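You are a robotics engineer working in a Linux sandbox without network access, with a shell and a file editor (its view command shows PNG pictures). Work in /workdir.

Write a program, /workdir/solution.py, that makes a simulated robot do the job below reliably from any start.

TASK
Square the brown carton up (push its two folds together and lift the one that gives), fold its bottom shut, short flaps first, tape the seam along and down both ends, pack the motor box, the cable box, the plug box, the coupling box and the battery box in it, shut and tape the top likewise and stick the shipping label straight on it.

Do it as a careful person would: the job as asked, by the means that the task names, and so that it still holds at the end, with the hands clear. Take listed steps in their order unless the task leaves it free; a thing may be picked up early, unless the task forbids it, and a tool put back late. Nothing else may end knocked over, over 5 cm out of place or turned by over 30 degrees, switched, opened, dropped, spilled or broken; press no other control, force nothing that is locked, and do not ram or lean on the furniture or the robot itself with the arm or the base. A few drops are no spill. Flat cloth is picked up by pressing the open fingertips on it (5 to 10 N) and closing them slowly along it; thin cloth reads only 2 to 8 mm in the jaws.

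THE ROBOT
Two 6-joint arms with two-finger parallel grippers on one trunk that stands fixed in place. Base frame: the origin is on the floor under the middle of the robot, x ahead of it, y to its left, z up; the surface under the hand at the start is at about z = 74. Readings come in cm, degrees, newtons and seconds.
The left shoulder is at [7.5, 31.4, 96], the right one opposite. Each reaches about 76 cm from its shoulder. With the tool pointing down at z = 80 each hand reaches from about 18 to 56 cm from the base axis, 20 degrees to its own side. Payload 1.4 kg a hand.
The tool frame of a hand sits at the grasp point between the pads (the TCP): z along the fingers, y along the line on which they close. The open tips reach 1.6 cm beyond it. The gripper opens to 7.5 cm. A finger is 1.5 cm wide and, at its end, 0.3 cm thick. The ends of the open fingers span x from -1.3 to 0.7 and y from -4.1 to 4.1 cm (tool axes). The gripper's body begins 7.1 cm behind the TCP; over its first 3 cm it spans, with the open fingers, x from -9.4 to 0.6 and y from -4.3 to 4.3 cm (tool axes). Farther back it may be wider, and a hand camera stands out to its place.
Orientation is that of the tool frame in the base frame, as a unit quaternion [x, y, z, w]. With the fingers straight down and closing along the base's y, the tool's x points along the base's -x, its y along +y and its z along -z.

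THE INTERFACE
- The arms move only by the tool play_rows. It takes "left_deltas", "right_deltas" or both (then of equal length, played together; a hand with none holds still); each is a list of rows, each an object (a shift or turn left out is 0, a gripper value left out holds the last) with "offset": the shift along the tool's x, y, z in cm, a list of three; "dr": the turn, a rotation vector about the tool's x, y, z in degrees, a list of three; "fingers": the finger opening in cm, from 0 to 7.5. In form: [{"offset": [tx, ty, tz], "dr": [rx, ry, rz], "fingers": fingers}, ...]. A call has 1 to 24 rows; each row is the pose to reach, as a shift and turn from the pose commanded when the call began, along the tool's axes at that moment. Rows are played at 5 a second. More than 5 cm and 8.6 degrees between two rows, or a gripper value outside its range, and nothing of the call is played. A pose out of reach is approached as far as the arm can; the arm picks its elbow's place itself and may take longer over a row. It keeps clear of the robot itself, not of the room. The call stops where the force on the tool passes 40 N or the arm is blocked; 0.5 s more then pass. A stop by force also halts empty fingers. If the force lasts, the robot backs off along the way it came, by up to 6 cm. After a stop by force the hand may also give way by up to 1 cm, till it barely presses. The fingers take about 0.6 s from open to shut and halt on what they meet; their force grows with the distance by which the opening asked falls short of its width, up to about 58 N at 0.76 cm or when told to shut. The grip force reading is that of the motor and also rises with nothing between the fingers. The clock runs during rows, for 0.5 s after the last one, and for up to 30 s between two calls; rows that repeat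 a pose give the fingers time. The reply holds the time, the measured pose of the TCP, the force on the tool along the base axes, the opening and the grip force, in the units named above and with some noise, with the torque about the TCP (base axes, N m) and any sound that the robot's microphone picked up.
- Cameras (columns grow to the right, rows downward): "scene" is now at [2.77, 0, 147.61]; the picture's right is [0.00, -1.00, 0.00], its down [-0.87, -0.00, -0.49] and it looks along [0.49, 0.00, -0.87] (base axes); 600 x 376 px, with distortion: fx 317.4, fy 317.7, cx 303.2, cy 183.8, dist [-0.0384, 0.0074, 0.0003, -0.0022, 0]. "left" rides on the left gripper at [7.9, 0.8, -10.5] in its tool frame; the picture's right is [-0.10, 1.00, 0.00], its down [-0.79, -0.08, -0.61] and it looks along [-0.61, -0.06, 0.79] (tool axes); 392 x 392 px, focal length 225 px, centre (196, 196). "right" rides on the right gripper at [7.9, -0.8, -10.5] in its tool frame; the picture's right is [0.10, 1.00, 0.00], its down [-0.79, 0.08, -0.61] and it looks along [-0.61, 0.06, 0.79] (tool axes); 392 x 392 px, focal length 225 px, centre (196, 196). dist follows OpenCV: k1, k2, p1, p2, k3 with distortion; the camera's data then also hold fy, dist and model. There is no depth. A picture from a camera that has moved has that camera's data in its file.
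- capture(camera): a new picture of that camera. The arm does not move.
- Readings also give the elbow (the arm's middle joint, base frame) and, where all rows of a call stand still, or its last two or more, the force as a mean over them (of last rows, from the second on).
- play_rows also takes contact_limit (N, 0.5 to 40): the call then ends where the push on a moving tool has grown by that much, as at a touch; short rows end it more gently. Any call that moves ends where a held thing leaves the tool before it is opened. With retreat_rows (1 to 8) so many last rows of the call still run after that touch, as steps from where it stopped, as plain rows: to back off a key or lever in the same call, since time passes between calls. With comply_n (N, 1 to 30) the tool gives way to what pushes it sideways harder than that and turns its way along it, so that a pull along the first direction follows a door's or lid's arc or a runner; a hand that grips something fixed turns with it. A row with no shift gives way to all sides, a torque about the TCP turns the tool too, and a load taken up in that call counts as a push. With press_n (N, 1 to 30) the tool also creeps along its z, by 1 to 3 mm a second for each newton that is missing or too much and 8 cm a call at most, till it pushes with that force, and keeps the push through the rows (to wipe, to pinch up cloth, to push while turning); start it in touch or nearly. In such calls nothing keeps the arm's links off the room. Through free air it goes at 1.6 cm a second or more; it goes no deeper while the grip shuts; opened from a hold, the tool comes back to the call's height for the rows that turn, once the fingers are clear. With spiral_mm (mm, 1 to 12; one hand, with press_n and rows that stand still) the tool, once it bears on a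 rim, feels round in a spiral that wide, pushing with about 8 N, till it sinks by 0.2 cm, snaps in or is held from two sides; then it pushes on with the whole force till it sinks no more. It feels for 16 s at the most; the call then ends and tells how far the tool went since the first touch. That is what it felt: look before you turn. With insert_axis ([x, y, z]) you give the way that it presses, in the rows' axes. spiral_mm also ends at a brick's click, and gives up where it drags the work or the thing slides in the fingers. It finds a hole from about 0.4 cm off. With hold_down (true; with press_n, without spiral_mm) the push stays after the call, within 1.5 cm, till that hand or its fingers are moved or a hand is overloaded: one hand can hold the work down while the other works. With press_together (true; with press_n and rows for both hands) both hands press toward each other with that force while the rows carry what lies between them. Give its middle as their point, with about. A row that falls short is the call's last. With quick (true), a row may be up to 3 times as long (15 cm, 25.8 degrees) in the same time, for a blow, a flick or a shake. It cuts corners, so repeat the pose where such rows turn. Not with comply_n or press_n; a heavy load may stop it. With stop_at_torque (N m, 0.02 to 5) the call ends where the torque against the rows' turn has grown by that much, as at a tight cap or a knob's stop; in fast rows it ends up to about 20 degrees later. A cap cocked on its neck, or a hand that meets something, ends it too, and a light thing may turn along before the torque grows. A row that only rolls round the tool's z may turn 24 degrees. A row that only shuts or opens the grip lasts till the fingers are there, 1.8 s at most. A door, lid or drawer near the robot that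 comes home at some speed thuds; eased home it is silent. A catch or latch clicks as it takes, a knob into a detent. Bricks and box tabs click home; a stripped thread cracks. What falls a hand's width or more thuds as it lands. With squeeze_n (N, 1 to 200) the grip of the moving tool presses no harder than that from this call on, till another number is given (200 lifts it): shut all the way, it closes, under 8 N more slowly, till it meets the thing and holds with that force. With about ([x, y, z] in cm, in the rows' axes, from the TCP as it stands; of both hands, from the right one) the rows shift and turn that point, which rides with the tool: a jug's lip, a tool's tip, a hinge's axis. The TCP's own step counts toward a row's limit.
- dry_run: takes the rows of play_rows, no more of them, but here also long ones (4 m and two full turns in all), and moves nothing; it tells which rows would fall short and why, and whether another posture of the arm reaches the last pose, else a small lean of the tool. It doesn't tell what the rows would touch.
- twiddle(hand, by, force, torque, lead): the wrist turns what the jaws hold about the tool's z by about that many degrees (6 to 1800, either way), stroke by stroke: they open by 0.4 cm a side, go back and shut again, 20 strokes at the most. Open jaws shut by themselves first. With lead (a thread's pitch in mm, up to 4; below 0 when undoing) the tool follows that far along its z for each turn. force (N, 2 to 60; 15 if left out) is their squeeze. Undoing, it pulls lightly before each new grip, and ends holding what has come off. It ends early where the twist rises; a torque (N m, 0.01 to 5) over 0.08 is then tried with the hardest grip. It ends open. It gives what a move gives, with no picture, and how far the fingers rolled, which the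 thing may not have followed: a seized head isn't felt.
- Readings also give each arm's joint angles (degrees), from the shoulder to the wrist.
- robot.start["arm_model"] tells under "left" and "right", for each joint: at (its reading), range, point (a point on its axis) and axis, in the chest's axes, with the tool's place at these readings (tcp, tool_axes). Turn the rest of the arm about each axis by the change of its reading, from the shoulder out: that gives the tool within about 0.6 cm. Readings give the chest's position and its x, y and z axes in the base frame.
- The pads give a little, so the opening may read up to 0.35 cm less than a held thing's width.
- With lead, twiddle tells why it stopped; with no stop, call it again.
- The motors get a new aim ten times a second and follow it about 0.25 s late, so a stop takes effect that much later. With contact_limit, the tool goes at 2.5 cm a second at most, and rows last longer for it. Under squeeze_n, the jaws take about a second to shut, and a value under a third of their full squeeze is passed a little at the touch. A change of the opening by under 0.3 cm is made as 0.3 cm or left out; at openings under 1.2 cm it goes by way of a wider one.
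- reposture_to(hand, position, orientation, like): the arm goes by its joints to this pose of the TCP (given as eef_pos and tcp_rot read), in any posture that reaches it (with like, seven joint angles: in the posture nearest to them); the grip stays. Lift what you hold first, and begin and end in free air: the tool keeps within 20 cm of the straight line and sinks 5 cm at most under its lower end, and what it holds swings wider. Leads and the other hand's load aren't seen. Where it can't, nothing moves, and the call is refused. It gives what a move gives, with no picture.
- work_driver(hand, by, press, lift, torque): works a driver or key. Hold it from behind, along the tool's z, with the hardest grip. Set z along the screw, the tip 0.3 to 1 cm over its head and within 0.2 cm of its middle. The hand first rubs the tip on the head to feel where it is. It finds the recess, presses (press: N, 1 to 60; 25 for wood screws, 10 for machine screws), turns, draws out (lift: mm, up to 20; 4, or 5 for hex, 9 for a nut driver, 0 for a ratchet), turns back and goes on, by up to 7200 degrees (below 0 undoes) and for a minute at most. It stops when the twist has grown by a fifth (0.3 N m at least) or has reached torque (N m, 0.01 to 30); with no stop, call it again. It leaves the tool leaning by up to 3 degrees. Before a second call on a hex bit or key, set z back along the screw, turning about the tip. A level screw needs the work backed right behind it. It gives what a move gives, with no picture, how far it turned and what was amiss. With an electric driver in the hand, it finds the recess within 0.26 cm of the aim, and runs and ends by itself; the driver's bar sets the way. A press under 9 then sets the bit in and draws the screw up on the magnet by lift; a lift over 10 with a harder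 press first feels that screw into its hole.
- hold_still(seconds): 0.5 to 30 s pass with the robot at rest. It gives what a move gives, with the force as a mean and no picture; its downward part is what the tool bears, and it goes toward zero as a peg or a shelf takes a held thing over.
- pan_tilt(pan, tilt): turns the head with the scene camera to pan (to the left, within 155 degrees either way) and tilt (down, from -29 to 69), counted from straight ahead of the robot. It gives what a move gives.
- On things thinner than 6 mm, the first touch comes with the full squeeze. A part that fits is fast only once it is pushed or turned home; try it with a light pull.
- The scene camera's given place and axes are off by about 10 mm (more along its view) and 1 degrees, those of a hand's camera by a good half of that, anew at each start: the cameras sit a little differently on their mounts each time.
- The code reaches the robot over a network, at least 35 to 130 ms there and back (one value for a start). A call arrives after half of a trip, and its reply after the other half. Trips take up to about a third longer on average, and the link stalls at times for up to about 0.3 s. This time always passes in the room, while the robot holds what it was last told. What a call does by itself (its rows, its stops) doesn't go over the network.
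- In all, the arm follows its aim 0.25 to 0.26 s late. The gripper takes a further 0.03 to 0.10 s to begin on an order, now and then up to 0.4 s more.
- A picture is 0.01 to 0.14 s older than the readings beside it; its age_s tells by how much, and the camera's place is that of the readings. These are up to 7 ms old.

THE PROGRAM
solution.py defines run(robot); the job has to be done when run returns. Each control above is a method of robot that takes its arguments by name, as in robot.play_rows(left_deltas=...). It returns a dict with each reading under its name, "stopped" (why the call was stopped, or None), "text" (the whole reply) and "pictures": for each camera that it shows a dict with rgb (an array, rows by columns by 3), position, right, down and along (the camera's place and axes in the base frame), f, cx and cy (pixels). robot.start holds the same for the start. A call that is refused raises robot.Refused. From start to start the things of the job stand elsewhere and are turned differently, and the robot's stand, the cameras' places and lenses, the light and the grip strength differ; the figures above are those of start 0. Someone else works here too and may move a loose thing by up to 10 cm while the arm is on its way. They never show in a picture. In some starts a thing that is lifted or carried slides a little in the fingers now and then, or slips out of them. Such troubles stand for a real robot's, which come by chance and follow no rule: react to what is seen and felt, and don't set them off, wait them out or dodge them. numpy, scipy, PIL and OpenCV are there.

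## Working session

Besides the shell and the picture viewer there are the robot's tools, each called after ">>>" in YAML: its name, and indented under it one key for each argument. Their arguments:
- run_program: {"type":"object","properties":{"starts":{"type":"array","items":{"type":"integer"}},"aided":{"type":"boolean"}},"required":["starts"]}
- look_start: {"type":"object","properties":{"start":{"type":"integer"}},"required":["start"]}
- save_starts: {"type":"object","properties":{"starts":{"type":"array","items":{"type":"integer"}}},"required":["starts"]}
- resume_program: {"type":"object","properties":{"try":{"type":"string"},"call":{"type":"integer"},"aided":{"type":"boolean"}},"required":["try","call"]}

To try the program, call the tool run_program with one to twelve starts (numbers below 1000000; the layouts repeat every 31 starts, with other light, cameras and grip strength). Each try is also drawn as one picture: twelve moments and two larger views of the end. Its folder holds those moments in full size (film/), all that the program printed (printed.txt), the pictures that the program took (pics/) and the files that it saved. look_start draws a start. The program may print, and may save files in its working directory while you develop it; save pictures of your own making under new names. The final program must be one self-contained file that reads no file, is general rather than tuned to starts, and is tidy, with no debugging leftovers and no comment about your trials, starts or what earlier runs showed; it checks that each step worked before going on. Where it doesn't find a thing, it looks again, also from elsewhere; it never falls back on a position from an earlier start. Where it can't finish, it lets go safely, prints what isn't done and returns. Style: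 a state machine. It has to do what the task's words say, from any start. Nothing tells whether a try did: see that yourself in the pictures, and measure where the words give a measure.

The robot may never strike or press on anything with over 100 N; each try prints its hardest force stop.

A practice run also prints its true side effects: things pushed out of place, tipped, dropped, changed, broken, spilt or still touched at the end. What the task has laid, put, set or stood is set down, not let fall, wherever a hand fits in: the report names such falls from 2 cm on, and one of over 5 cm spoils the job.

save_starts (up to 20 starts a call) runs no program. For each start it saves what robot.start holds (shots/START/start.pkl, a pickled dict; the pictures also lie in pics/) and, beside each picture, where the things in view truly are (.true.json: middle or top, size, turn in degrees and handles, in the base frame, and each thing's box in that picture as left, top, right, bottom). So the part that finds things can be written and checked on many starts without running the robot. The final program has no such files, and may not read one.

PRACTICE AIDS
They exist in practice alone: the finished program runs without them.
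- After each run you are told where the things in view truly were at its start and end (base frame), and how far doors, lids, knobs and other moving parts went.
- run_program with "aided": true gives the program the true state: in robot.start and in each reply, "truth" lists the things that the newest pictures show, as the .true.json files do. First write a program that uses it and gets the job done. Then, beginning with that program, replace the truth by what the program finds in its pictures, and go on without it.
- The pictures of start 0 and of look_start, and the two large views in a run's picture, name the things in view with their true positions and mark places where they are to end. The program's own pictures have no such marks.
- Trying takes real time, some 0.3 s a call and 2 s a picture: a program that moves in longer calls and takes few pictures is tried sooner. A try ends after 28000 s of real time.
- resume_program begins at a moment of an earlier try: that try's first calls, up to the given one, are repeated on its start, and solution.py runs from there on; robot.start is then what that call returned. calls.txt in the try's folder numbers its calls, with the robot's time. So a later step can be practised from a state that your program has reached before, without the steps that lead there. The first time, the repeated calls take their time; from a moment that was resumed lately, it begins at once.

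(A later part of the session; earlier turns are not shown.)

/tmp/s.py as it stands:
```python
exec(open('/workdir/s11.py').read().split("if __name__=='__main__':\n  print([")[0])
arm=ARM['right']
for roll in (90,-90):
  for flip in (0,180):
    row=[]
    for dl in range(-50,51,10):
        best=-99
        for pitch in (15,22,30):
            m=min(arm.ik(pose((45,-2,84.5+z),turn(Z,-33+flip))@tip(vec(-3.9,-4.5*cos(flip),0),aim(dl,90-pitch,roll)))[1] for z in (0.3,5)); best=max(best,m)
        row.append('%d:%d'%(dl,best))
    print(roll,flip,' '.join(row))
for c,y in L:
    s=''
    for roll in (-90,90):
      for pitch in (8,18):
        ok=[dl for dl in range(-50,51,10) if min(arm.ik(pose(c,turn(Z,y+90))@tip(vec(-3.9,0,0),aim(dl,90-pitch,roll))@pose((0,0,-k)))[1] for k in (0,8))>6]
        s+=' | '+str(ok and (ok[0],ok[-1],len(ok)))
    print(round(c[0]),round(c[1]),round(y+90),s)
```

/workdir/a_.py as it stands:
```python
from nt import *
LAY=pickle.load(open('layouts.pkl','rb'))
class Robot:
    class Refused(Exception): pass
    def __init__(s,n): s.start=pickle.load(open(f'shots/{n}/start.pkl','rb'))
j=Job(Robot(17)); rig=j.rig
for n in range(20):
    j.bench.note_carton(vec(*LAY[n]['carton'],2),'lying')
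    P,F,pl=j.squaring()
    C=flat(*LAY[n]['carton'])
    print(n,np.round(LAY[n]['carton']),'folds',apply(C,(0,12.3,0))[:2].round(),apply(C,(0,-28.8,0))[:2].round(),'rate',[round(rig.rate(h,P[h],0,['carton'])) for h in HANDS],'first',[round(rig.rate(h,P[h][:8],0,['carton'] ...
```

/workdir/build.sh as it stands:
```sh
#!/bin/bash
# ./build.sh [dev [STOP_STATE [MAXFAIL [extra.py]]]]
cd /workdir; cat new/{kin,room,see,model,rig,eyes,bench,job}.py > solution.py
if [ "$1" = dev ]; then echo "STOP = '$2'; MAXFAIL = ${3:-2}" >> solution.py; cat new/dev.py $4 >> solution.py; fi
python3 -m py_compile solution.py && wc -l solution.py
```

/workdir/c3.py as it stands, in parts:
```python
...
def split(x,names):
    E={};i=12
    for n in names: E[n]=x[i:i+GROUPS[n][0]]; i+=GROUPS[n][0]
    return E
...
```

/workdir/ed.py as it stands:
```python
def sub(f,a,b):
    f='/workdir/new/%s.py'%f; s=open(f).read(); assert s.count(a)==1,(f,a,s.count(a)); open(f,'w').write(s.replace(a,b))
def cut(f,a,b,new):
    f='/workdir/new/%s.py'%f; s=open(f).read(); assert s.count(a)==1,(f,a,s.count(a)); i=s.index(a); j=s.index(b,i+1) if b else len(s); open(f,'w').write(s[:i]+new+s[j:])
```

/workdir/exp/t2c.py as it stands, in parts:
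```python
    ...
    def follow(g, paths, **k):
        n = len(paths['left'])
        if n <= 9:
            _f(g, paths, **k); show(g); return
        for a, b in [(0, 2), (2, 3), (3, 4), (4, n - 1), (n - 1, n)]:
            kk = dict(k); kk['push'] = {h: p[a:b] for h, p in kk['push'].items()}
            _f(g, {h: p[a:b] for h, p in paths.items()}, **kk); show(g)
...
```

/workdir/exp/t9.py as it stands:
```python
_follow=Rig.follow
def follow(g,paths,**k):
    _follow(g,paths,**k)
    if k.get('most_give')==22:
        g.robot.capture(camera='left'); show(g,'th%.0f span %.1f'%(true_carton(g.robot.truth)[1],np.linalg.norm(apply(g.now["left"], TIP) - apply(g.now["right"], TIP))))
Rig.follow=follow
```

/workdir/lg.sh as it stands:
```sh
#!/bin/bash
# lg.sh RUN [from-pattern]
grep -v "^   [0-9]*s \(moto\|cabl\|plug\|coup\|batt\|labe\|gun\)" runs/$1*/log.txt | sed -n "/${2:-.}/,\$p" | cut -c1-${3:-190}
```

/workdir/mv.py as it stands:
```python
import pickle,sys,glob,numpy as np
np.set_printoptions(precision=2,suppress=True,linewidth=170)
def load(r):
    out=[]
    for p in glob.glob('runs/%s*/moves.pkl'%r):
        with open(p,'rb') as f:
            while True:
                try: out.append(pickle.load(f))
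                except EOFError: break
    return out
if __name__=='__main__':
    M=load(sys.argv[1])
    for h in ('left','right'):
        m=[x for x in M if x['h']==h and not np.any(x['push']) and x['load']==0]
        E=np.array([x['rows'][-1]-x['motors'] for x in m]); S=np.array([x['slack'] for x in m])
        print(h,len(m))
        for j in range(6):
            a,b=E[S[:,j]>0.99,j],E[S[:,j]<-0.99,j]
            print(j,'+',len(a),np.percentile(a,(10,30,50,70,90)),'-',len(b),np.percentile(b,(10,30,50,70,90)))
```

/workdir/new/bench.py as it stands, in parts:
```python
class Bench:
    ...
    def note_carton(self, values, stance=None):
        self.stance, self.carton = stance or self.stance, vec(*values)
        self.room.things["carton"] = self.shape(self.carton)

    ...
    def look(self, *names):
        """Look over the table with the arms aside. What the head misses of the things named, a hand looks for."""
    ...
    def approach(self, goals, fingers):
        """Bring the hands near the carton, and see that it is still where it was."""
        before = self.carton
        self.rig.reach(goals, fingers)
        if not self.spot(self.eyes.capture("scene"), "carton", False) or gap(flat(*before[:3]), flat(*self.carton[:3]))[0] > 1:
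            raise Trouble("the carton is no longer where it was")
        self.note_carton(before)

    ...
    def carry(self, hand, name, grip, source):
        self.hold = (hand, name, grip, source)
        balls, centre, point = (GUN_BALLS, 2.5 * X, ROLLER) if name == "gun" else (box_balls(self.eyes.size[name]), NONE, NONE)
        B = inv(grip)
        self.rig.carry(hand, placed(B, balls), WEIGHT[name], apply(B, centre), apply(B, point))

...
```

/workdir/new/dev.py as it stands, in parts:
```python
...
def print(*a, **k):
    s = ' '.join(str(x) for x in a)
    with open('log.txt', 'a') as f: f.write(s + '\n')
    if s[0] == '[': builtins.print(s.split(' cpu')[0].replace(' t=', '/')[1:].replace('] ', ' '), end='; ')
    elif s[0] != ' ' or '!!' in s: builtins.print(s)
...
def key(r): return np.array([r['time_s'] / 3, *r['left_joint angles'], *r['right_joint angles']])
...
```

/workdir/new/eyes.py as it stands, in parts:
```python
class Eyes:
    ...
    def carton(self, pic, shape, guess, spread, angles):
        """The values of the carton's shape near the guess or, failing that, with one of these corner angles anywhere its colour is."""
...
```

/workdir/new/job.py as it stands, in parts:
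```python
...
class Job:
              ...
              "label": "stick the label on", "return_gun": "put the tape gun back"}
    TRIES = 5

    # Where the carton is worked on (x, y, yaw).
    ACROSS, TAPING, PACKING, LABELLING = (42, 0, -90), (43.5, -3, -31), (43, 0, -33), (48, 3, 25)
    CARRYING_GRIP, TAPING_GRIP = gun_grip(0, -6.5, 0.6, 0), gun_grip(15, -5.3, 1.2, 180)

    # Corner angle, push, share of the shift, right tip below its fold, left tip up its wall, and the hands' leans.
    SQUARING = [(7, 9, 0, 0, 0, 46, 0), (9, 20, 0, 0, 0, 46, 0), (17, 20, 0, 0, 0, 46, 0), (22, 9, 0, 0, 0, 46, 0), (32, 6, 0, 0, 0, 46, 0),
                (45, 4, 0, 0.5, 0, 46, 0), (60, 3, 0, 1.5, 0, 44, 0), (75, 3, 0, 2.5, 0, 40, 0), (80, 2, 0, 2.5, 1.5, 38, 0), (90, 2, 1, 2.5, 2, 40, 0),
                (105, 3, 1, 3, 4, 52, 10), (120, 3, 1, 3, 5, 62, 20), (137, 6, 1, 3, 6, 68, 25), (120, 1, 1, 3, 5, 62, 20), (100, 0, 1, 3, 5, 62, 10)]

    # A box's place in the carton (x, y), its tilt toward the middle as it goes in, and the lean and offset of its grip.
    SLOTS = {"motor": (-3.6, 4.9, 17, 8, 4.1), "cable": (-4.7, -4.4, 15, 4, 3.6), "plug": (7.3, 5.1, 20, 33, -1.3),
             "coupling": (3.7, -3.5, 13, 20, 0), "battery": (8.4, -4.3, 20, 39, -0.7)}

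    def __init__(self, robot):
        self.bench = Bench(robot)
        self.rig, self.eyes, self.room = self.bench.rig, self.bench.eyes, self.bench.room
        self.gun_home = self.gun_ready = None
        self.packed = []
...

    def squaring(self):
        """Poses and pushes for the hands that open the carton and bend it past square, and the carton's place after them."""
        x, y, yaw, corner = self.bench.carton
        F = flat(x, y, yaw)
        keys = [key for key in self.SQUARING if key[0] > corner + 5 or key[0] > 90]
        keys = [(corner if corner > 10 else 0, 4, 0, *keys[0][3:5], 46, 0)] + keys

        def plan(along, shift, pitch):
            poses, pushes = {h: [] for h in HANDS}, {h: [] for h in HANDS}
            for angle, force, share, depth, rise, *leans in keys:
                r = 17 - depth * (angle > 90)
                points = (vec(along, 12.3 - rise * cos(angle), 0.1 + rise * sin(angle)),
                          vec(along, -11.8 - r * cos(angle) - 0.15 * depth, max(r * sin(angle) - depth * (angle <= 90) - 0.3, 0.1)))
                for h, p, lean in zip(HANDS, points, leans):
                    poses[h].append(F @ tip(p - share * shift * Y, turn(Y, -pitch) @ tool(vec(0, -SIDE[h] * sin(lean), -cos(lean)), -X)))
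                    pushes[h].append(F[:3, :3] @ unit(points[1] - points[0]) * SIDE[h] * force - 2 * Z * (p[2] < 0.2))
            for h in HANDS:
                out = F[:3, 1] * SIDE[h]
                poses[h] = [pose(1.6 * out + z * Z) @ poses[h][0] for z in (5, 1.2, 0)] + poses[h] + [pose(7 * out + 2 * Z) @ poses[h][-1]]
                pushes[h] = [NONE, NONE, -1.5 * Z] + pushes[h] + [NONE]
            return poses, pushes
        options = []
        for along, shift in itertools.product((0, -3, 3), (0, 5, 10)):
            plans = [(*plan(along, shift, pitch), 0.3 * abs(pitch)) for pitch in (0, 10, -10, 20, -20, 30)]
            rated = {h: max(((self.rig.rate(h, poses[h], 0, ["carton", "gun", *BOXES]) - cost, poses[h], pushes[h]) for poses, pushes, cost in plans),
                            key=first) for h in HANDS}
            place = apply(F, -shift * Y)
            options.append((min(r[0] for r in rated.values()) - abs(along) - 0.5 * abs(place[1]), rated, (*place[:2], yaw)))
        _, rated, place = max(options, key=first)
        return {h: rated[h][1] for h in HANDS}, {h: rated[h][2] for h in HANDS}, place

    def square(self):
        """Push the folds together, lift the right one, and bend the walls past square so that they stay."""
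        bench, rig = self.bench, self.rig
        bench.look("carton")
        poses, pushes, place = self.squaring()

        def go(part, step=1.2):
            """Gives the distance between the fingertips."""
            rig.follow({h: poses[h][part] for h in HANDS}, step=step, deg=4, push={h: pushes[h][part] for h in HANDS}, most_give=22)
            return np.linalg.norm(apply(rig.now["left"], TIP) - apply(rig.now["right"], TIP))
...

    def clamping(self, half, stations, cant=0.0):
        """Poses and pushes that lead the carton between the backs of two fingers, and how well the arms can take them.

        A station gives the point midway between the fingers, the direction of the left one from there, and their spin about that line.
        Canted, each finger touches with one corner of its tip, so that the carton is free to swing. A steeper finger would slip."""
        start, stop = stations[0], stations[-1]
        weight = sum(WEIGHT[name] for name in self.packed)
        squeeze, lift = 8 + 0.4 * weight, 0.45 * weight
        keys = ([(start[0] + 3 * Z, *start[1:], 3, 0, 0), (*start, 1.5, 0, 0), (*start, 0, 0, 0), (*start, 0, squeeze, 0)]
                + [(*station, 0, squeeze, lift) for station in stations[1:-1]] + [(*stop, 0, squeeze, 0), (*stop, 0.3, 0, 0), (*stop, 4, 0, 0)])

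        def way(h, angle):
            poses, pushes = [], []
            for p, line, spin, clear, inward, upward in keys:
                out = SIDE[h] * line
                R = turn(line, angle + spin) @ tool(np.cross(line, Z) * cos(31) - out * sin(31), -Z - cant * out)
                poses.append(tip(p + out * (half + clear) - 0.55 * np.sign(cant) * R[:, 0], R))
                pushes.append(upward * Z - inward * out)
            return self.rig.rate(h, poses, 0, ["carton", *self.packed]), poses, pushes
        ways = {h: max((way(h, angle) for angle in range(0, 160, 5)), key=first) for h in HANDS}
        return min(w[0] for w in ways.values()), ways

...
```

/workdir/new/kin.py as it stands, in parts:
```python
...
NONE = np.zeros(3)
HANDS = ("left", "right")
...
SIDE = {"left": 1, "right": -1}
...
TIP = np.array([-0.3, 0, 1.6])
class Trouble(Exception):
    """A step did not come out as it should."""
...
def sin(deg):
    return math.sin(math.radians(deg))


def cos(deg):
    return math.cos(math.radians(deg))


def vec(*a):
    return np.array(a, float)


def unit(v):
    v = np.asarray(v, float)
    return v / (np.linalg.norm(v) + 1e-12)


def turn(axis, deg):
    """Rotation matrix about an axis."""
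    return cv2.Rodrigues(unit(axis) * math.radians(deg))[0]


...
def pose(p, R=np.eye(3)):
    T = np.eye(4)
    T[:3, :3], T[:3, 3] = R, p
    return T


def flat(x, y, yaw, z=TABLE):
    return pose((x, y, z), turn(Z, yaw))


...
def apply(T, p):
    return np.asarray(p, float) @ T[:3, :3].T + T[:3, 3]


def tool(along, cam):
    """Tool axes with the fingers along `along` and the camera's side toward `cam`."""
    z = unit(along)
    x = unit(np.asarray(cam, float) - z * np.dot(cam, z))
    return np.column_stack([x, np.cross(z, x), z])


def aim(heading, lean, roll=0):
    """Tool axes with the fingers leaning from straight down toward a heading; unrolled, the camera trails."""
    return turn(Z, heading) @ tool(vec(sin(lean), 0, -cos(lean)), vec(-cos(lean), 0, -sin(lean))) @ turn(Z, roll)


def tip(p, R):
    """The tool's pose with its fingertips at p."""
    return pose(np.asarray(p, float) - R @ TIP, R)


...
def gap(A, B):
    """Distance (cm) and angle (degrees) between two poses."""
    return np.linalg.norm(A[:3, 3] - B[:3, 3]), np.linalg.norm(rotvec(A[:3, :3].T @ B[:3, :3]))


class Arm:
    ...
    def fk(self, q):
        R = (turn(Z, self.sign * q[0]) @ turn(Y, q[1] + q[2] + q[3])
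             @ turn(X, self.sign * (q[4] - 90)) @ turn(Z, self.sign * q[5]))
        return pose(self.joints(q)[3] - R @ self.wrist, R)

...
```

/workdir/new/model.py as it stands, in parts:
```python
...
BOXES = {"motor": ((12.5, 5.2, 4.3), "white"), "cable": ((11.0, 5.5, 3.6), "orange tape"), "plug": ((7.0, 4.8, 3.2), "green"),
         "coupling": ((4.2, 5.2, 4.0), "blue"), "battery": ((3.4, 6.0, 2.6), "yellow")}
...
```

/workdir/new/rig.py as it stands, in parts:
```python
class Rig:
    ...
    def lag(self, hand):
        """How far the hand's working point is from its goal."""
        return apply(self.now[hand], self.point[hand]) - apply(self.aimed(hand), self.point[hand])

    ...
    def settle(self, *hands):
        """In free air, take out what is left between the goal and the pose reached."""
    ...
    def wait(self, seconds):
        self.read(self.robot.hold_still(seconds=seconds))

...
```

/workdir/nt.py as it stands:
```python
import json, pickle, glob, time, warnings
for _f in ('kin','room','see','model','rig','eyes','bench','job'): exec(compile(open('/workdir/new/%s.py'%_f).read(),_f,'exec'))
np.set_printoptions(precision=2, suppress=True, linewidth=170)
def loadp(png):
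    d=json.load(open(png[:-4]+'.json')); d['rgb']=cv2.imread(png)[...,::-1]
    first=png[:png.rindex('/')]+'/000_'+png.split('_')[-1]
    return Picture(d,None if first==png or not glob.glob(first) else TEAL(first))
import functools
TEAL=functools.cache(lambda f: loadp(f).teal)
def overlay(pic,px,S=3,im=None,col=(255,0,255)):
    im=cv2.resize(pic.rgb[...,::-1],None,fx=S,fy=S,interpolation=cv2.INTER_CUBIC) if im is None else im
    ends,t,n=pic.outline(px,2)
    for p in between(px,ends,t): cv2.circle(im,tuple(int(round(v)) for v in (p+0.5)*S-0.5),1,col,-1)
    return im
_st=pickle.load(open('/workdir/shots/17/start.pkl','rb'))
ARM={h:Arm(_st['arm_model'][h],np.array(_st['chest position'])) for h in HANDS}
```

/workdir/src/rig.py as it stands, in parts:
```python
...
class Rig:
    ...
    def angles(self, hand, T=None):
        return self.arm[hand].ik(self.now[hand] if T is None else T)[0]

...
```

```bash
cd /workdir
python3 - <<'E'
from ed import *
cut('job','    SQUARING = [','    # A box\'s place in the carton','''    SQUARING = [(5, 9, 0, 0, 0, 50, 0), (8, 13, 0, 0, 0, 50, 0), (15, 17, 0, 0, 0, 50, 0), (22, 9, 0, 0, 0, 50, 0), (32, 6, 0, 0, 0, 48, 0),
                (45, 4, 0, 0.5, 0, 46, 0), (60, 3, 0, 1.5, 0, 44, 0), (75, 3, 0, 2.5, 0, 40, 0), (80, 2, 0, 2.5, 1.5, 38, 0), (90, 2, 1, 2.5, 2, 40, 0),
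                (105, 3, 1, 3, 4, 52, 10), (120, 3, 1, 3, 5, 62, 20), (137, 6, 1, 3, 6, 68, 25), (120, 1, 1, 3, 5, 62, 20), (100, 0, 1, 3, 5, 62, 10)]

''')
cut('job','    def squaring(self):','    def clamping(self','''    def squaring(self):
        """Poses and pushes for the hands that open the carton and bend it past square, and the carton's place after them.

        The left fingertip is planted on the table and the carton is pushed up to it: any higher, it would press the fold shut."""
        x, y, yaw, corner = self.bench.carton
        F = flat(x, y, yaw) @ pose(0.6 * Y)
        keys = [key for key in self.SQUARING if key[0] > corner + 2 or key[0] > 90]
        keys = [(corner if corner > 10 else 0, 4, 0, *keys[0][3:])] + keys

        def plan(h, along, shift, veer):
            poses, pushes = [], []
            for angle, force, share, depth, rise, *leans in keys:
                r = 17 - depth * (angle > 90)
                left = vec(along, 12.3 - rise * cos(angle), 0.1 + rise * sin(angle))
                right = vec(along, -11.8 - r * cos(angle) - 0.15 * depth, max(r * sin(angle) - depth * (angle <= 90) - 0.3, 0.1))
                if h == "left":
                    p, R, down = left, aim(veer - 90, leans[0], -90), np.interp(angle, (22, 60), (7, 2)) * (rise == 0)
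                else:
                    p, R, down = right, turn(Y, -veer) @ tool(vec(0, sin(leans[1]), -cos(leans[1])), -X), 2 * (angle == 0)
                poses.append(F @ tip(p - share * shift * Y, R))
                pushes.append(F[:3, :3] @ unit(right - left) * SIDE[h] * force - down * Z)
            out, (wide, down) = F[:3, 1] * SIDE[h], (0, 7) if h == "left" and corner < 10 else (2, 1.5)
            poses = [pose(wide * out + z * Z) @ poses[0] for z in (5, 1.2, 0)] + poses + [pose(7 * out + 2 * Z) @ poses[-1]]
            rate = self.rig.rate(h, poses, 0, ["table", "carton", "gun", *BOXES])
            return rate - 0.3 * abs(veer), poses, [NONE, NONE, -down * Z] + pushes + [NONE]
        options = []
        for along, shift in itertools.product((0, -3, 3), (0, 5, 10)):
            rated = {h: max((plan(h, along, shift, veer) for veer in (0, 10, -10, 20, -20, 30, -30)), key=first) for h in HANDS}
            place = apply(F, -shift * Y)
            options.append((min(r[0] for r in rated.values()) - abs(along) - 0.5 * abs(place[1]), rated, (*place[:2], yaw)))
        _, rated, place = max(options, key=first)
        return {h: rated[h][1] for h in HANDS}, {h: rated[h][2] for h in HANDS}, place

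    def square(self):
        """Push the folds together, lift the right one, and bend the walls past square so that they stay."""
        bench, rig = self.bench, self.rig
        bench.look("carton")
        poses, pushes, place = self.squaring()

        def go(part, step=1.2):
            """Gives the distance between the fingertips."""
            rig.follow({h: poses[h][part] for h in HANDS}, step=step, deg=4, push={h: pushes[h][part] for h in HANDS}, most_give=20)
            return np.linalg.norm(apply(rig.now["left"], TIP) - apply(rig.now["right"], TIP))
        bench.approach({h: poses[h][0] for h in HANDS}, dict.fromkeys(HANDS, 0))
        go(slice(1, 2))
        rig.settle(*HANDS)
        span = go(slice(2, 4), 0.35)
        if bench.carton[3] < 10:
            if rig.lag("left")[2] > 0.6 or span - go(slice(4, -9), 0.7) < 1.3:
                go(slice(3, 1, -1))
                raise Trouble("its folds do not give")
            go(slice(-9, -3))
        else:
            go(slice(4, -3))
        rig.wait(3)
        go(slice(-3, None))
        bench.note_carton((*place, 87))
        bench.look("carton")
        if not 78 < bench.carton[3] < 102:
            raise Trouble("its corners stand at %.0f degrees" % bench.carton[3])
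        return "turn_over"

''')
sub('job','go(slice(4, -9), 0.7)','go(slice(4, -10), 0.7)')
sub('job','go(slice(-9, -3))','go(slice(-10, -3))')
E
sed -i "s/,\['carton'\])/,['carton','table'])/g; s/,'pitch',\[.*for h in HANDS\],np.round(pl)/,'dir',[(inv(C)@P[h][3])[:3,2].round(1) for h in HANDS],np.round(pl)/" a_.py; python3 a_.py | sed 's/\[ */[/g; s/  */ /g; s/array//g'
```

```text
0 [35. 5. 14.] folds [32. 17.] [42. -23.] rate [24, 24] first [24, 24] along 0.0 dir [([-0.1, -0.8, -0.6]), ([0., 0., -1.])] [37. 1. 14.]
1 [32. 8. 25.] folds [27. 19.] [44. -18.] rate [24, 24] first [24, 24] along 3.0 dir [([-0.4, -0.7, -0.6]), ([0.2, -0. , -1. ])] [36. -0. 25.]
2 [39. -1. -4.] folds [40. 11.] [37. -30.] rate [24, 24] first [24, 24] along -0.0 dir [([0. , -0.8, -0.6]), ([0., 0., -1.])] [39. -0. -4.]
3 [43. 1. 26.] folds [37. 12.] [55. -25.] rate [24, 24] first [24, 24] along -0.0 dir [([-0.1, -0.8, -0.6]), ([0.3, -0. , -0.9])] [43. 2. 26.]
4 [49. -5. -14.] folds [52. 7.] [42. -33.] rate [24, 24] first [24, 24] along -0.0 dir [([0.3, -0.7, -0.6]), ([0.2, 0. , -1. ])] [49. -4. -14.]
5 [46. -4. 18.] folds [42. 8.] [55. -31.] rate [24, 24] first [24, 24] along 0.0 dir [([0. , -0.8, -0.6]), ([0.3, 0. , -0.9])] [46. -3. 18.]
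6 [40. -5. -21.] folds [44. 6.] [30. -32.] rate [24, 24] first [24, 24] along -0.0 dir [([0.1, -0.8, -0.6]), ([-0.2, 0. , -1. ])] [38. -9. -21.]
7 [50. 11. -15.] folds [53. 23.] [42. -16.] rate [24, 24] first [24, 24] along 0.0 dir [([0.3, -0.7, -0.6]), ([0.3, 0. , -0.9])] [48. 2. -15.]
8 [39. 7. -16.] folds [42. 18.] [31. -21.] rate [24, 24] first [24, 24] along 0.0 dir [([0.1, -0.8, -0.6]), ([0., 0., -1.])] [36. -2. -16.]
9 [38. -6. -29.] folds [44. 4.] [24. -32.] rate [24, 15] first [24, 15] along 3.0 dir [([0.4, -0.7, -0.6]), ([-0.2, 0. , -1. ])] [39. -6. -29.]
10 [44. 1. -9.] folds [45. 13.] [39. -27.] rate [24, 24] first [24, 24] along 0.0 dir [([0.1, -0.8, -0.6]), ([0.2, 0. , -1. ])] [44. 2. -9.]
11 [49. 4. 0.] folds [49. 16.] [49. -25.] rate [24, 24] first [24, 24] along -0.0 dir [([0. , -0.8, -0.6]), ([0.2, 0. , -1. ])] [49. -1. 0.]
12 [47. -1. -29.] folds [53. 10.] [33. -26.] rate [24, 24] first [24, 24] along 0.0 dir [([0.4, -0.7, -0.6]), ([0., 0., -1.])] [42. -9. -29.]
13 [39. 14. 0.] folds [39. 26.] [39. -15.] rate [24, 24] first [24, 24] along -0.0 dir [([0. , -0.8, -0.6]), ([0.2, 0. , -1. ])] [39. 4. 0.]
14 [44. 8. 0.] folds [44. 21.] [44. -20.] rate [24, 24] first [24, 24] along -0.0 dir [([0. , -0.8, -0.6]), ([0.2, 0. , -1. ])] [44. -1. 0.]
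15 [38. -3. 14.] folds [35. 9.] [45. -31.] rate [24, 22] first [24, 24] along -0.0 dir [([0. , -0.8, -0.6]), ([0., 0., -1.])] [38. -2. 14.]
16 [42. -7. 3.] folds [41. 6.] [43. -36.] rate [24, 24] first [24, 24] along -0.0 dir [([0. , -0.8, -0.6]), ([0., 0., -1.])] [42. -6. 3.]
17 [39. 8. 0.] folds [39. 21.] [39. -20.] rate [24, 21] first [24, 24] along -0.0 dir [([0. , -0.8, -0.6]), ([0., 0., -1.])] [39. -1. 0.]
18 [49. 11. 12.] folds [47. 23.] [55. -17.] rate [24, 24] first [24, 24] along 0.0 dir [([0. , -0.8, -0.6]), ([0.5, 0. , -0.9])] [51. 2. 12.]
19 [44. 6. 0.] folds [44. 18.] [44. -23.] rate [24, 24] first [24, 24] along -0.0 dir [([0. , -0.8, -0.6]), ([0.2, 0. , -1. ])] [44. 2. 0.]
```

```bash
cd /workdir; python3 - <<'E'
from ed import *
sub('job','pose(0.6 * Y)','pose(0.9 * Y)')
sub('job','(0, 7) if h == "left" and corner < 10 else (2, 1.5)','(0, 7) if h == "left" and corner < 70 else (2.4, 1.5)')
sub('job','return rate - 0.3 * abs(veer), poses','return min(rate, 16) - 0.3 * abs(veer), poses')
E
python3 a_.py | sed 's/\[ */[/g; s/  */ /g; s/array//g' | cut -d' ' -f1,11-13,17-40 | head -20; ./build.sh dev turn_over 2 exp/t9.py
```

```text
0 [24, 23] first 0.0 dir [([0. , -0.8, -0.6]), ([0., 0., -1.])] [38. -4. 14.]
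1 [22, 24] first 3.0 dir [([-0.4, -0.7, -0.6]), ([0.2, -0. , -1. ])] [36. -0. 25.]
2 [24, 24] first -0.0 dir [([0. , -0.8, -0.6]), ([0., 0., -1.])] [39. 0. -4.]
3 [17, 19] first -0.0 dir [([0. , -0.8, -0.6]), ([0.2, -0. , -1. ])] [42. 2. 26.]
4 [15, 20] first -0.0 dir [([0.1, -0.8, -0.6]), ([0., 0., -1.])] [48. -9. -14.]
5 [24, 21] first -0.0 dir [([0. , -0.8, -0.6]), ([0.2, -0. , -1. ])] [46. -3. 18.]
6 [20, 19] first 0.0 dir [([0. , -0.8, -0.6]), ([0., 0., -1.])] [37. -14. -21.]
7 [22, 15] first 0.0 dir [([0.3, -0.7, -0.6]), ([0.2, -0. , -1. ])] [48. 3. -15.]
8 [24, 24] first -0.0 dir [([0.1, -0.8, -0.6]), ([0., 0., -1.])] [37. -2. -16.]
9 [24, 14] first 3.0 dir [([0.3, -0.7, -0.6]), ([-0.2, 0. , -1. ])] [36. -10. -29.]
10 [17, 24] first 0.0 dir [([0. , -0.8, -0.6]), ([0., 0., -1.])] [43. -3. -9.]
11 [24, 24] first -0.0 dir [([0. , -0.8, -0.6]), ([0.2, 0. , -1. ])] [49. -1. 0.]
12 [18, 24] first 0.0 dir [([0.4, -0.7, -0.6]), ([0., 0., -1.])] [45. -4. -29.]
13 [24, 13] first -0.0 dir [([0. , -0.8, -0.6]), ([0., 0., -1.])] [39. 4. 0.]
14 [24, 24] first -0.0 dir [([0. , -0.8, -0.6]), ([0.2, 0. , -1. ])] [44. -1. 0.]
15 [24, 22] first -0.0 dir [([0. , -0.8, -0.6]), ([0., 0., -1.])] [38. -2. 14.]
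16 [24, 24] first -0.0 dir [([0. , -0.8, -0.6]), ([0., 0., -1.])] [42. -6. 3.]
17 [24, 21] first -0.0 dir [([0. , -0.8, -0.6]), ([0., 0., -1.])] [39. -1. 0.]
18 [24, 16] first -0.0 dir [([0. , -0.8, -0.6]), ([0.3, -0. , -0.9])] [51. 2. 12.]
19 [24, 24] first -0.0 dir [([0. , -0.8, -0.6]), ([0.2, 0. , -1. ])] [44. 2. 0.]
2005 solution.py
```

>>> resume_program:
  try: "120_start32"
  call: 127
  aided: true

```text
start 32: the program ran to its end; ended at 279 s after 36 calls; force stops 0; side effects: none; picture: runs/124_start32/film.png
truly, at the start (base frame, cm): brown carton middle [32.0, 8.1, 74.2], turned -65.0 degrees; motor box middle [36.8, 47.3, 76.1], turned 42.0 degrees; brown carton inside top [28.0, 6.2, 82.8], turned -65.0 degrees; cable box middle [59.9, 19.9, 75.8], turned 18.0 degrees; plug box middle [49.3, 43.7, 75.6], turned 51.0 degrees; coupling box middle [38.1, 34.2, 76.0], turned -124.0 degrees; battery box middle [47.3, 25.8, 75.3], turned -122.0 degrees; shipping label middle [64.1, -33.0, 81.5], turned -90.0 degrees; brown carton front bottom flap middle [23.5, 4.1, 74.2], turned to 0.0 degrees (shut 90.0, open 0.0); brown carton left bottom flap middle [22.4, 7.5, 74.9], turned to 0.0 degrees (shut 90.0, open 0.0); brown carton back bottom flap middle [30.7, -11.3, 75.2], turned to 0.0 degrees (shut 90.0, open 0.0); brown carton left wall middle [30.5, 11.3, 74.9], turned to 2.0 degrees (shut 90.0, open 0.0); brown carton back wall middle [39.2, -7.3, 75.2], turned to 178.0 degrees (shut 90.0, open 0.0); brown carton left top flap middle [38.7, 15.1, 74.9], turned to 0.0 degrees (shut 90.0, open 0.0); brown carton front top flap middle [40.5, 12.1, 74.2], turned to 0.0 degrees (shut 90.0, open 0.0); brown carton back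 top flap middle [47.7, -3.3, 75.2], turned to 0.0 degrees (shut 90.0, open 0.0)
truly, at the end (base frame, cm): brown carton middle [34.8, -0.2, 74.2], turned -73.0 degrees; motor box middle [36.8, 47.3, 76.1], turned 42.0 degrees; cable box middle [27.8, 56.1, 75.8], turned 81.0 degrees; plug box middle [49.3, 43.7, 75.6], turned 51.0 degrees; coupling box middle [57.7, 33.8, 76.0], turned -86.0 degrees; battery box middle [47.3, 25.8, 75.3], turned -122.0 degrees; shipping label middle [64.1, -33.0, 81.5], turned -90.0 degrees; red tape gun middle [37.7, -36.7, 76.9], turned 45.0 degrees; brown carton right bottom flap middle [30.0, -14.9, 82.8], turned to 0.1 degrees (shut 90.0, open 0.0); brown carton left wall middle [31.4, 11.0, 82.9], turned to 86.9 degrees (shut 90.0, open 0.0); brown carton left top flap middle [40.0, 13.6, 82.9], turned to 1.3 degrees (shut 90.0, open 0.0); brown carton left bottom flap middle [22.8, 8.3, 82.9], turned to 1.2 degrees (shut 90.0, open 0.0)
truly, parts that move: brown carton front bottom flap turns from 90 (shut) to 0 (open) degrees: 0 at the start, 0 to 0.4 on the way, 0.4 at the end; brown carton left bottom flap turns from 90 (shut) to 0 (open) degrees: 0 at the start, 0 to 2.2 on the way, 1.2 at the end; brown carton back bottom flap turns from 90 (shut) to 0 (open) degrees: 0 at the start, 0 to 0 on the way, 0 at the end; brown carton left wall turns from 90 (shut) to 0 (open) degrees: 2 at the start, 2 to 135 on the way, 86.9 at the end; brown carton back wall turns from 90 (shut) to 0 (open) degrees: 178 at the start, 45 to 178 on the way, 92.7 at the end; brown carton left top flap turns from 90 (shut) to 0 (open) degrees: 0 at the start, 0 to 8.9 on the way, 1.3 at the end; brown carton front top flap turns from 90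 (shut) to 0 (open) degrees: 0 at the start, 0 to 0.4 on the way, 0.4 at the end; brown carton back top flap turns from 90 (shut) to 0 (open) degrees: 0 at the start, -5.1 to 0 on the way, -1.1 at the end
128/206 square; Could not square the carton up: its folds do not give.
146/241 square; 163/279 turn_over;
```

```bash
cd /workdir; sed -i "s/==22/==20/" exp/t9.py; ./lg.sh 124 . 170 | sed 's/\[ */[/g; s/  */ /g'
```

```text
[128 t=206] square cpu1
 129s carton [32 8 25 1] q0.98
Could not square the carton up: its folds do not give.
[146 t=241] square cpu2
 147s carton [31 9 25 1] q0.99
 162s carton [34 0 18 86] e[-0.5 0.4 0. ] 0 tilt0 th87 q0.71
[163 t=279] turn_over cpu5
```

```bash
cd /workdir; cat > mvs.py <<'E'
import mv,sys
from nt import *
M=mv.load(sys.argv[1]); a,b=int(sys.argv[2]),int(sys.argv[3]); hs=sys.argv[4] if len(sys.argv)>4 else 'lr'
np.set_printoptions(precision=1)
for x in M:
    if a<=x['n']<=b and x['h'][0] in hs:
        T=ARM[x['h']].fk(x['angles'])
        print(' '.join(('%s %s %d tip%s lag%s push%s F%s q%s lead%s'%(x['n'],x['h'][0],len(x['rows']),apply(T,TIP),x['lag'],x['push'].round().astype(int),np.round(x['F']).astype(int),x['goal'].round().astype(int),(x['rows'][-1]-x['motors']).round().astype(int))).replace('[ ','[').split()))
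E
python3 mvs.py 124 135 158
```

```text
135 r 2 tip[47.1 -17.8 75.2] lag[0.1 -0.1 -0.1] push[0 0 0] F[1 -1 2] q[17 46 89 35 89 -8] lead[0 1 0 0 1 -1]
136 l 2 tip[27.6 21.2 75.8] lag[-0.3 -0.2 0.3] push[0 0 0] F[-1 1 2] q[-10 38 129 31 42 -23] lead[0 1 0 1 -1 1]
137 l 2 tip[27.8 21.3 75.4] lag[-0.1 -0.1 -0.1] push[0 0 0] F[-1 1 3] q[-10 38 129 31 42 -23] lead[0 1 0 -1 -1 -1]
138 l 11 tip[28. 21.5 74.1] lag[0.2 0.1 -0.3] push[2 -4 -7] F[-6 4 11] q[-10 41 128 28 42 -23] lead[1 2 -1 -6 0 -1]
138 r 11 tip[46. -15.8 73.8] lag[-0. -0.3 -0.4] push[-2 4 -2] F[8 -3 -1] q[20 47 91 32 89 -5] lead[2 -1 1 0 -3 2]
139 l 20 tip[27.9 21.9 74.1] lag[0.1 0.6 -0.2] push[2 -3 -3] F[2 9 -1] q[-9 38 130 26 46 -19] lead[2 -1 0 -4 -1 1]
139 r 20 tip[45. -13.6 85.3] lag[1. -2.5 0.1] push[-2 3 -1] F[4 -9 -1] q[26 36 82 52 90 1] lead[3 -1 -1 1 -7 4]
140 l 13 tip[27.9 22.1 74. ] lag[0.1 0.7 -0.4] push[0 0 -7] F[-3 1 9] q[-10 41 128 28 42 -23] lead[0 2 -1 -3 2 -2]
140 r 13 tip[46.2 -17.6 73.6] lag[-0.8 0.1 -0.5] push[0 0 -2] F[-9 -3 2] q[17 47 90 33 89 -8] lead[0 2 -2 1 1 -1]
141 l 2 tip[27.8 21.5 74.5] lag[-0. 0.1 0.2] push[0 0 -7] F[-3 1 10] q[-10 41 128 28 42 -23] lead[0 2 0 -4 4 -2]
142 l 13 tip[29.2 22.8 83.6] lag[0. -0.1 0.2] push[0 0 0] F[0 0 -3] q[-13 27 122 52 43 -27] lead[0 -1 -1 1 0 1]
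143 r 2 tip[46.5 -17.7 73.8] lag[-0.6 0. -0.4] push[0 0 -2] F[-8 -1 2] q[17 47 90 33 89 -8] lead[0 2 -2 1 1 -1]
144 r 7 tip[46.6 -19.1 79.1] lag[0.2 -0. -0.1] push[0 0 0] F[-2 1 -4] q[15 41 89 42 87 -10] lead[0 -2 -1 1 -1 -1]
145 l 16 tip[23.5 51. 93.7] lag[-0.2 -0.1 -0. ] push[0 0 0] F[0 -2 -4] q[-50 0 110 60 90 0] lead[0 -1 -2 1 1 1]
145 r 16 tip[23.6 -51. 93.7] lag[-0.1 0. -0.1] push[0 0 0] F[5 -4 2] q[-50 0 110 60 90 0] lead[0 -1 1 1 -1 -1]
148 l 15 tip[27.4 21.7 79.2] lag[0.3 0.1 -0.1] push[0 0 0] F[0 1 3] q[-11 30 130 38 43 -24] lead[0 1 1 -1 -1 -1]
148 r 15 tip[46.2 -17.7 79. ] lag[-0.1 -0.2 -0.1] push[0 0 0] F[-8 -3 1] q[17 40 89 40 89 -8] lead[1 2 -2 1 -1 -1]
149 l 2 tip[26.8 21.5 79.4] lag[-0.3 -0.1 0.1] push[0 0 0] F[0 2 2] q[-11 30 130 38 43 -24] lead[0 1 1 1 -1 -1]
149 r 2 tip[46.4 -17.5 79.3] lag[0.1 0. 0.2] push[0 0 0] F[-8 -3 1] q[17 40 89 40 89 -8] lead[1 1 -1 1 -1 -1]
150 l 2 tip[27.1 21.5 79.1] lag[0. -0.1 -0.2] push[0 0 0] F[-1 1 3] q[-11 30 130 38 43 -24] lead[0 1 1 -1 -1 -1]
151 r 2 tip[46.5 -17.4 79.1] lag[0.1 0. -0. ] push[0 0 0] F[2 0 3] q[17 40 89 40 89 -8] lead[1 1 1 -1 -1 -1]
153 l 4 tip[26.7 21.5 75.4] lag[-0.4 -0.1 -0.1] push[0 0 0] F[-1 -1 2] q[-11 38 130 30 43 -24] lead[0 1 0 -2 -1 -1]
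153 r 4 tip[46.1 -17.5 75.4] lag[-0.2 0. 0. ] push[0 0 0] F[1 1 3] q[17 45 92 34 89 -8] lead[1 2 0 -1 -1 -1]
154 l 2 tip[27.2 21.5 75.5] lag[0.1 -0.1 -0.1] push[0 0 0] F[1 2 -3] q[-11 38 130 30 43 -24] lead[0 -1 0 -1 -1 1]
155 l 11 tip[27.6 21.8 74.1] lag[0.5 0.2 -0.2] push[2 -4 -7] F[-4 4 9] q[-11 40 130 28 43 -24] lead[1 2 0 -5 0 0]
155 r 11 tip[45.4 -15.7 73.8] lag[0.1 -0.4 -0.3] push[-2 4 -2] F[9 -4 -1] q[21 46 93 31 89 -4] lead[2 -1 1 -1 -4 2]
156 l 20 tip[27.7 21.7 74.2] lag[0.6 0.1 -0.1] push[2 -3 -3] F[2 7 -1] q[-9 37 132 25 46 -20] lead[1 -1 1 -3 0 1]
156 r 20 tip[43.5 -11.8 85. ] lag[0.2 -0.9 -0.3] push[-2 3 -1] F[2 -6 -2] q[27 35 84 51 90 2] lead[2 -2 -1 0 -4 3]
158 l 29 tip[30.4 16.6 78.8] lag[1. 0.1 0.4] push[2 -5 2] F[-4 1 -1] q[-6 46 121 38 24 -27] lead[1 1 -1 2 -4 -2]
158 r 29 tip[37.7 -0.2 84.4] lag[-0.5 -0.1 1.1] push[-2 5 -2] F[4 -8 10] q[33 38 88 41 67 8] lead[3 3 1 -4 -5 2]
```

```bash
cd /workdir; python3 - <<'E'
from ed import *
sub('job','[(5, 9, 0, 0, 0, 50, 0), (8, 13, 0, 0, 0, 50, 0), (15, 17, 0, 0, 0, 50, 0), (22, 9, 0, 0, 0, 50, 0), (32, 6, 0, 0, 0, 48, 0),','[(5, 9, 0, 0, 0, 56, 0), (8, 14, 0, 0, 0, 56, 0), (15, 19, 0, 0, 0, 56, 0), (22, 9, 0, 0, 0, 54, 0), (32, 6, 0, 0, 0, 50, 0),')
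sub('job','min(rate, 16) - 0.3 * abs(veer)','min(rate, 16) - 0.015 * veer ** 2')
sub('job','for veer in (0, 10, -10, 20, -20, 30, -30)','for veer in range(-28, 29, 7)')
E
python3 a_.py | sed 's/\[ */[/g; s/  */ /g; s/array//g' | cut -d' ' -f1,11-13,17-40 | sed -n '2p;8p;10p;13p'; ./lg.sh 116_start36 "tape_bottom" 200 | head -40; python3 mvs.py 116_start36 237 252
```

```text
1 [19, 24] first 3.0 dir [([-0.4, -0.7, -0.6]), ([0.1, 0. , -1. ])] [36. -0. 25.]
7 [20, 23] first 0.0 dir [([0.3, -0.8, -0.6]), ([0.2, 0. , -1. ])] [48. 3. -15.]
9 [24, 23] first 3.0 dir [([0.2, -0.8, -0.6]), ([-0.2, 0. , -1. ])] [34. -14. -29.]
12 [20, 24] first -3.0 dir [([0.3, -0.8, -0.6]), ([0., 0., -1.])] [42. -9. -29.]
[236 t=410] tape_bottom cpu33
   238s carton [ 43  -3 -29  94  53  94  49  85]  q0.80
   239s carton [ 43  -3 -29  94  53  95  49  85]  q0.80
   241H gun(46 -52 35)e(-0.1 -0.3 0.0 0) q0.88
   !! call 249 stopped: stopped in row 2 (right hand): the arm was blocked; the commanded pose is now the measured one
Could not tape the bottom: a move was cut short (stopped in row 2 (right hand): the arm was blocked; the commanded pose is now the measured one).
[272 t=476] tape_bottom cpu36
   273s carton [ 43  -3 -29  94  53  95  49  85]  q0.79
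   274s carton [ 43  -3 -29  94  53  96  49  85]  q0.81
   279H gun(46 -52 35)e(-0.2 -0.4 0.0 1) q0.88
   290 held gun [-0.   0.   0.8] [ 0.1  0.3 -0.1] q0.86
   !! call 307 short {'right': (array([ 96.,   8.,   0., 131., -43., 139., -52.]), array([ 16. ,  13.1, 102.9]))}
Could not tape the bottom: a move was cut short (right hand out of reach, approached as far as the arm can: row 6 (row 6: the arm would meet the robot's body; short by 1.2 cm and 2.0 degrees)).
   !! call 310 short {'right': (array([ 96.,   8.,   0., 129., -43., 140., -53.]), array([ 16.1,  13.5, 104.4]))}
   !! call 313 short {'right': (array([ 96.,   8.,   0., 129., -43., 140., -53.]), array([ 16.1,  13.5, 104.4]))}
   !! call 316 short {'right': (array([ 96.,   8.,   0., 129., -43., 140., -53.]), array([ 16.1,  13.5, 104.5]))}
[317 t=554] tape_bottom cpu40
237 l 23 tip[23.6 51.1 93.6] lag[-0.1 0. -0.2] push[0 0 0] F[5 3 2] q[-50 0 110 60 90 0] lead[0 -1 0 1 1 1]
237 r 23 tip[23.7 -51.2 93.8] lag[0. -0.1 0.1] push[0 0 0] F[-4 4 -4] q[-50 0 110 60 90 0] lead[-1 1 -1 1 1 1]
240 r 17 tip[39.5 -55.6 81.4] lag[-0. 0. 0.1] push[0 0 0] F[-5 6 2] q[-49 37 94 47 75 95] lead[1 2 -1 -1 -1 1]
242 r 3 tip[40.3 -56. 78.3] lag[-0.1 0.1 -0. ] push[0 0 0] F[-6 5 2] q[-49 42 93 43 75 96] lead[1 1 -2 -1 -1 1]
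243 r 4 tip[41.1 -55.4 74.6] lag[-0. 0.1 0.1] push[0 0 0] F[-1 -1 3] q[-47 47 95 36 75 98] lead[1 1 0 -1 0 1]
244 r 6 tip[41.2 -55.5 74.6] lag[0.1 0. 0.1] push[0 0 0] F[-1 0 5] q[-47 47 95 36 75 98] lead[1 2 1 -1 0 1]
245 r 6 tip[41. -55.9 79.7] lag[0.2 0. 0.2] push[0 0 0] F[1 1 -8] q[-48 41 93 45 75 97] lead[-1 -3 -2 1 -5 -1]
247 r 34 tip[60.2 -9.3 108. ] lag[0. 0.2 -0.1] push[0 0 0] F[12 1 1] q[ 8 28 75 11 39 -21] lead[0 -4 -1 -5 -2 -2]
247 l 34 tip[37.1 0.8 101. ] lag[-0.1 0. 0.2] push[0 0 0] F[-4 5 -4] q[46 10 89 48 100 14] lead[0 1 -1 1 0 -1]
248 r 2 tip[60. -9.3 108.1] lag[-0.2 -0.1 -0. ] push[0 0 0] F[1 1 -9] q[ 8 28 75 11 39 -21] lead[0 -4 -3 -3 -2 -1]
248 l 2 tip[37. 0.4 100.6] lag[-0.2 -0.4 -0.2] push[0 0 0] F[0 0 3] q[46 10 89 48 100 14] lead[0 1 1 -1 -1 -1]
250 l 2 tip[37.3 1.2 100.4] lag[0.1 0.1 -0.1] push[0 0 0] F[0 0 0] q[46 10 89 48 100 14] lead[0 0 0 0 0 0]
251 l 3 tip[37.3 1.2 102.5] lag[0. 0. 0.2] push[0 0 0] F[-5 5 -5] q[46 11 84 52 100 14] lead[0 1 -2 1 0 0]
252 r 5 tip[61.3 -12. 110.1] lag[1.2 0.3 1. ] push[0 0 0] F[-11 1 -8] q[ 4 32 65 22 36 -23] lead[0 1 -3 0 -2 -2]
```

View /workdir/runs/116_start36/film.png

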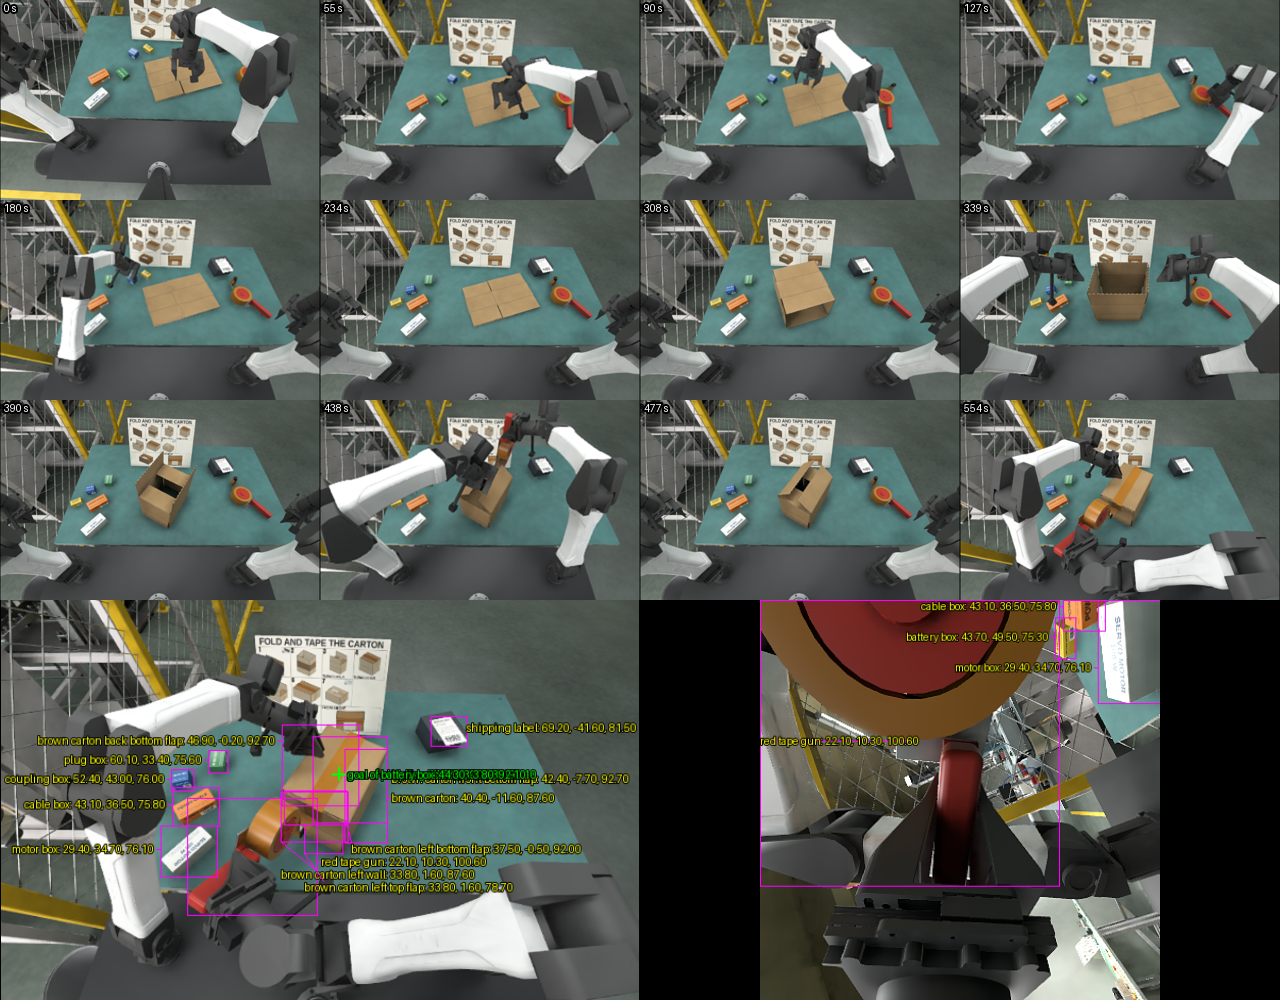

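```bash
cd /workdir; cat > a_.py <<'E'
import mv,ck
from nt import *
job=ck.load('116_start36',236); g=job.rig
M=[x for x in mv.load('116_start36') if x['h']=='right']
x=[m for m in M if m['n']==248][0]; h='right'
job.bench.carry(h,'gun',job.TAPING_GRIP,None)
g.goal[h],g.angles[h],g.slack[h],g.trim[h]=x['goal'],x['angles'],x['slack'],x['trim']
g.lag=lambda h: vec(1,1,1)
def play(c): 
    q=c[h][0]; A=g.arm[h]; print('lead',q-x['motors'],'step',gap(A.fk(q),A.fk(x['rows'][-1])),'lag',gap(A.fk(q),A.fk(x['motors'])),'before',gap(A.fk(x['rows'][-1]),A.fk(x['motors']))); raise SystemExit
g.play=play
try: g.settle(h)
except SystemExit: pass
# stats: lag of unblocked short calls
import glob
R=[]
for r in glob.glob('runs/1[012]*'):
    try: MM=mv.load(r[5:])
    except Exception: continue
    last={}
    for m in MM:
        A=ARM[m['h']]; p=last.get(m['h']); last[m['h']]=m
        if p is None: continue
        R.append((gap(A.fk(m['rows'][-1]),A.fk(m['motors']))[0],gap(A.fk(m['rows'][-1]),A.fk(p['rows'][-1]))[0],gap(A.fk(m['motors']),A.fk(p['motors']))[0],len(m['rows']),np.abs(m['rows'][-1]-m['motors']).max()))
R=np.array(R); S=R[R[:,2]<0.3]
print(len(R),len(S)); print(S[np.argsort(-S[:,0])][:25])
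E
python3 a_.py; grep -h "blocked" runs/1*/log.txt | grep '!!' | cut -c1-80; grep -l "blocked" runs/1*/log.txt
```

```text
lead [ 0.44 -3.63 -3.21 -7.05 -1.91  1.28] step (np.float64(1.3817509133385275), np.float64(2.8580435138069276)) lag (np.float64(7.982025413319513), np.float64(13.115956931225336)) before (np.float64(6.697635977833294), np.float64(10.704325110577443))
3787 724
[[15.53  1.23  0.18  1.   13.14]
 [15.13  1.3   0.14  1.   18.62]
 [14.55  1.28  0.08  1.   12.51]
 [14.48  1.28  0.12  1.   12.1 ]
 [14.07  1.1   0.27  1.   16.98]
 [13.98  1.3   0.17  1.   16.85]
 [13.47  1.47  0.16  1.   14.1 ]
 [13.07  1.1   0.13  1.   15.39]
 [12.81  1.14  0.17  1.   10.28]
 [12.78  1.3   0.12  1.   15.19]
 [12.72  1.9   0.12  1.   18.2 ]
 [12.37  1.32  0.12  1.   10.3 ]
 [12.33  1.33  0.    1.   10.02]
 [12.2   1.01  0.25  1.   14.17]
 [12.18  1.47  0.03  1.   12.45]
 [12.02  1.1   0.11  1.   13.89]
 [11.85  1.16  0.12  1.    9.42]
 [11.59  1.3   0.05  1.   13.52]
 [11.35  1.01  0.11  1.   12.77]
 [11.19  1.34  0.08  1.    9.24]
 [11.02  1.35  0.19  1.    8.98]
 [10.98  1.1   0.12  1.   12.5 ]
 [10.96  1.92  0.19  1.   15.55]
 [10.88  1.34  0.11  1.    8.95]
 [10.82  1.17  0.18  1.    8.56]]
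   !! call 154 stopped: stopped in row 1 (right hand): the arm was blocked (hand
   !! call 189 stopped: stopped in row 1 (right hand): the arm was blocked (hand
   !! call 249 stopped: stopped in row 2 (right hand): the arm was blocked; the 
   !! call 200 stopped: stopped in row 1 (right hand): the arm was blocked; the 
runs/102_start38/log.txt
runs/116_start36/log.txt
runs/121_start36/log.txt
```

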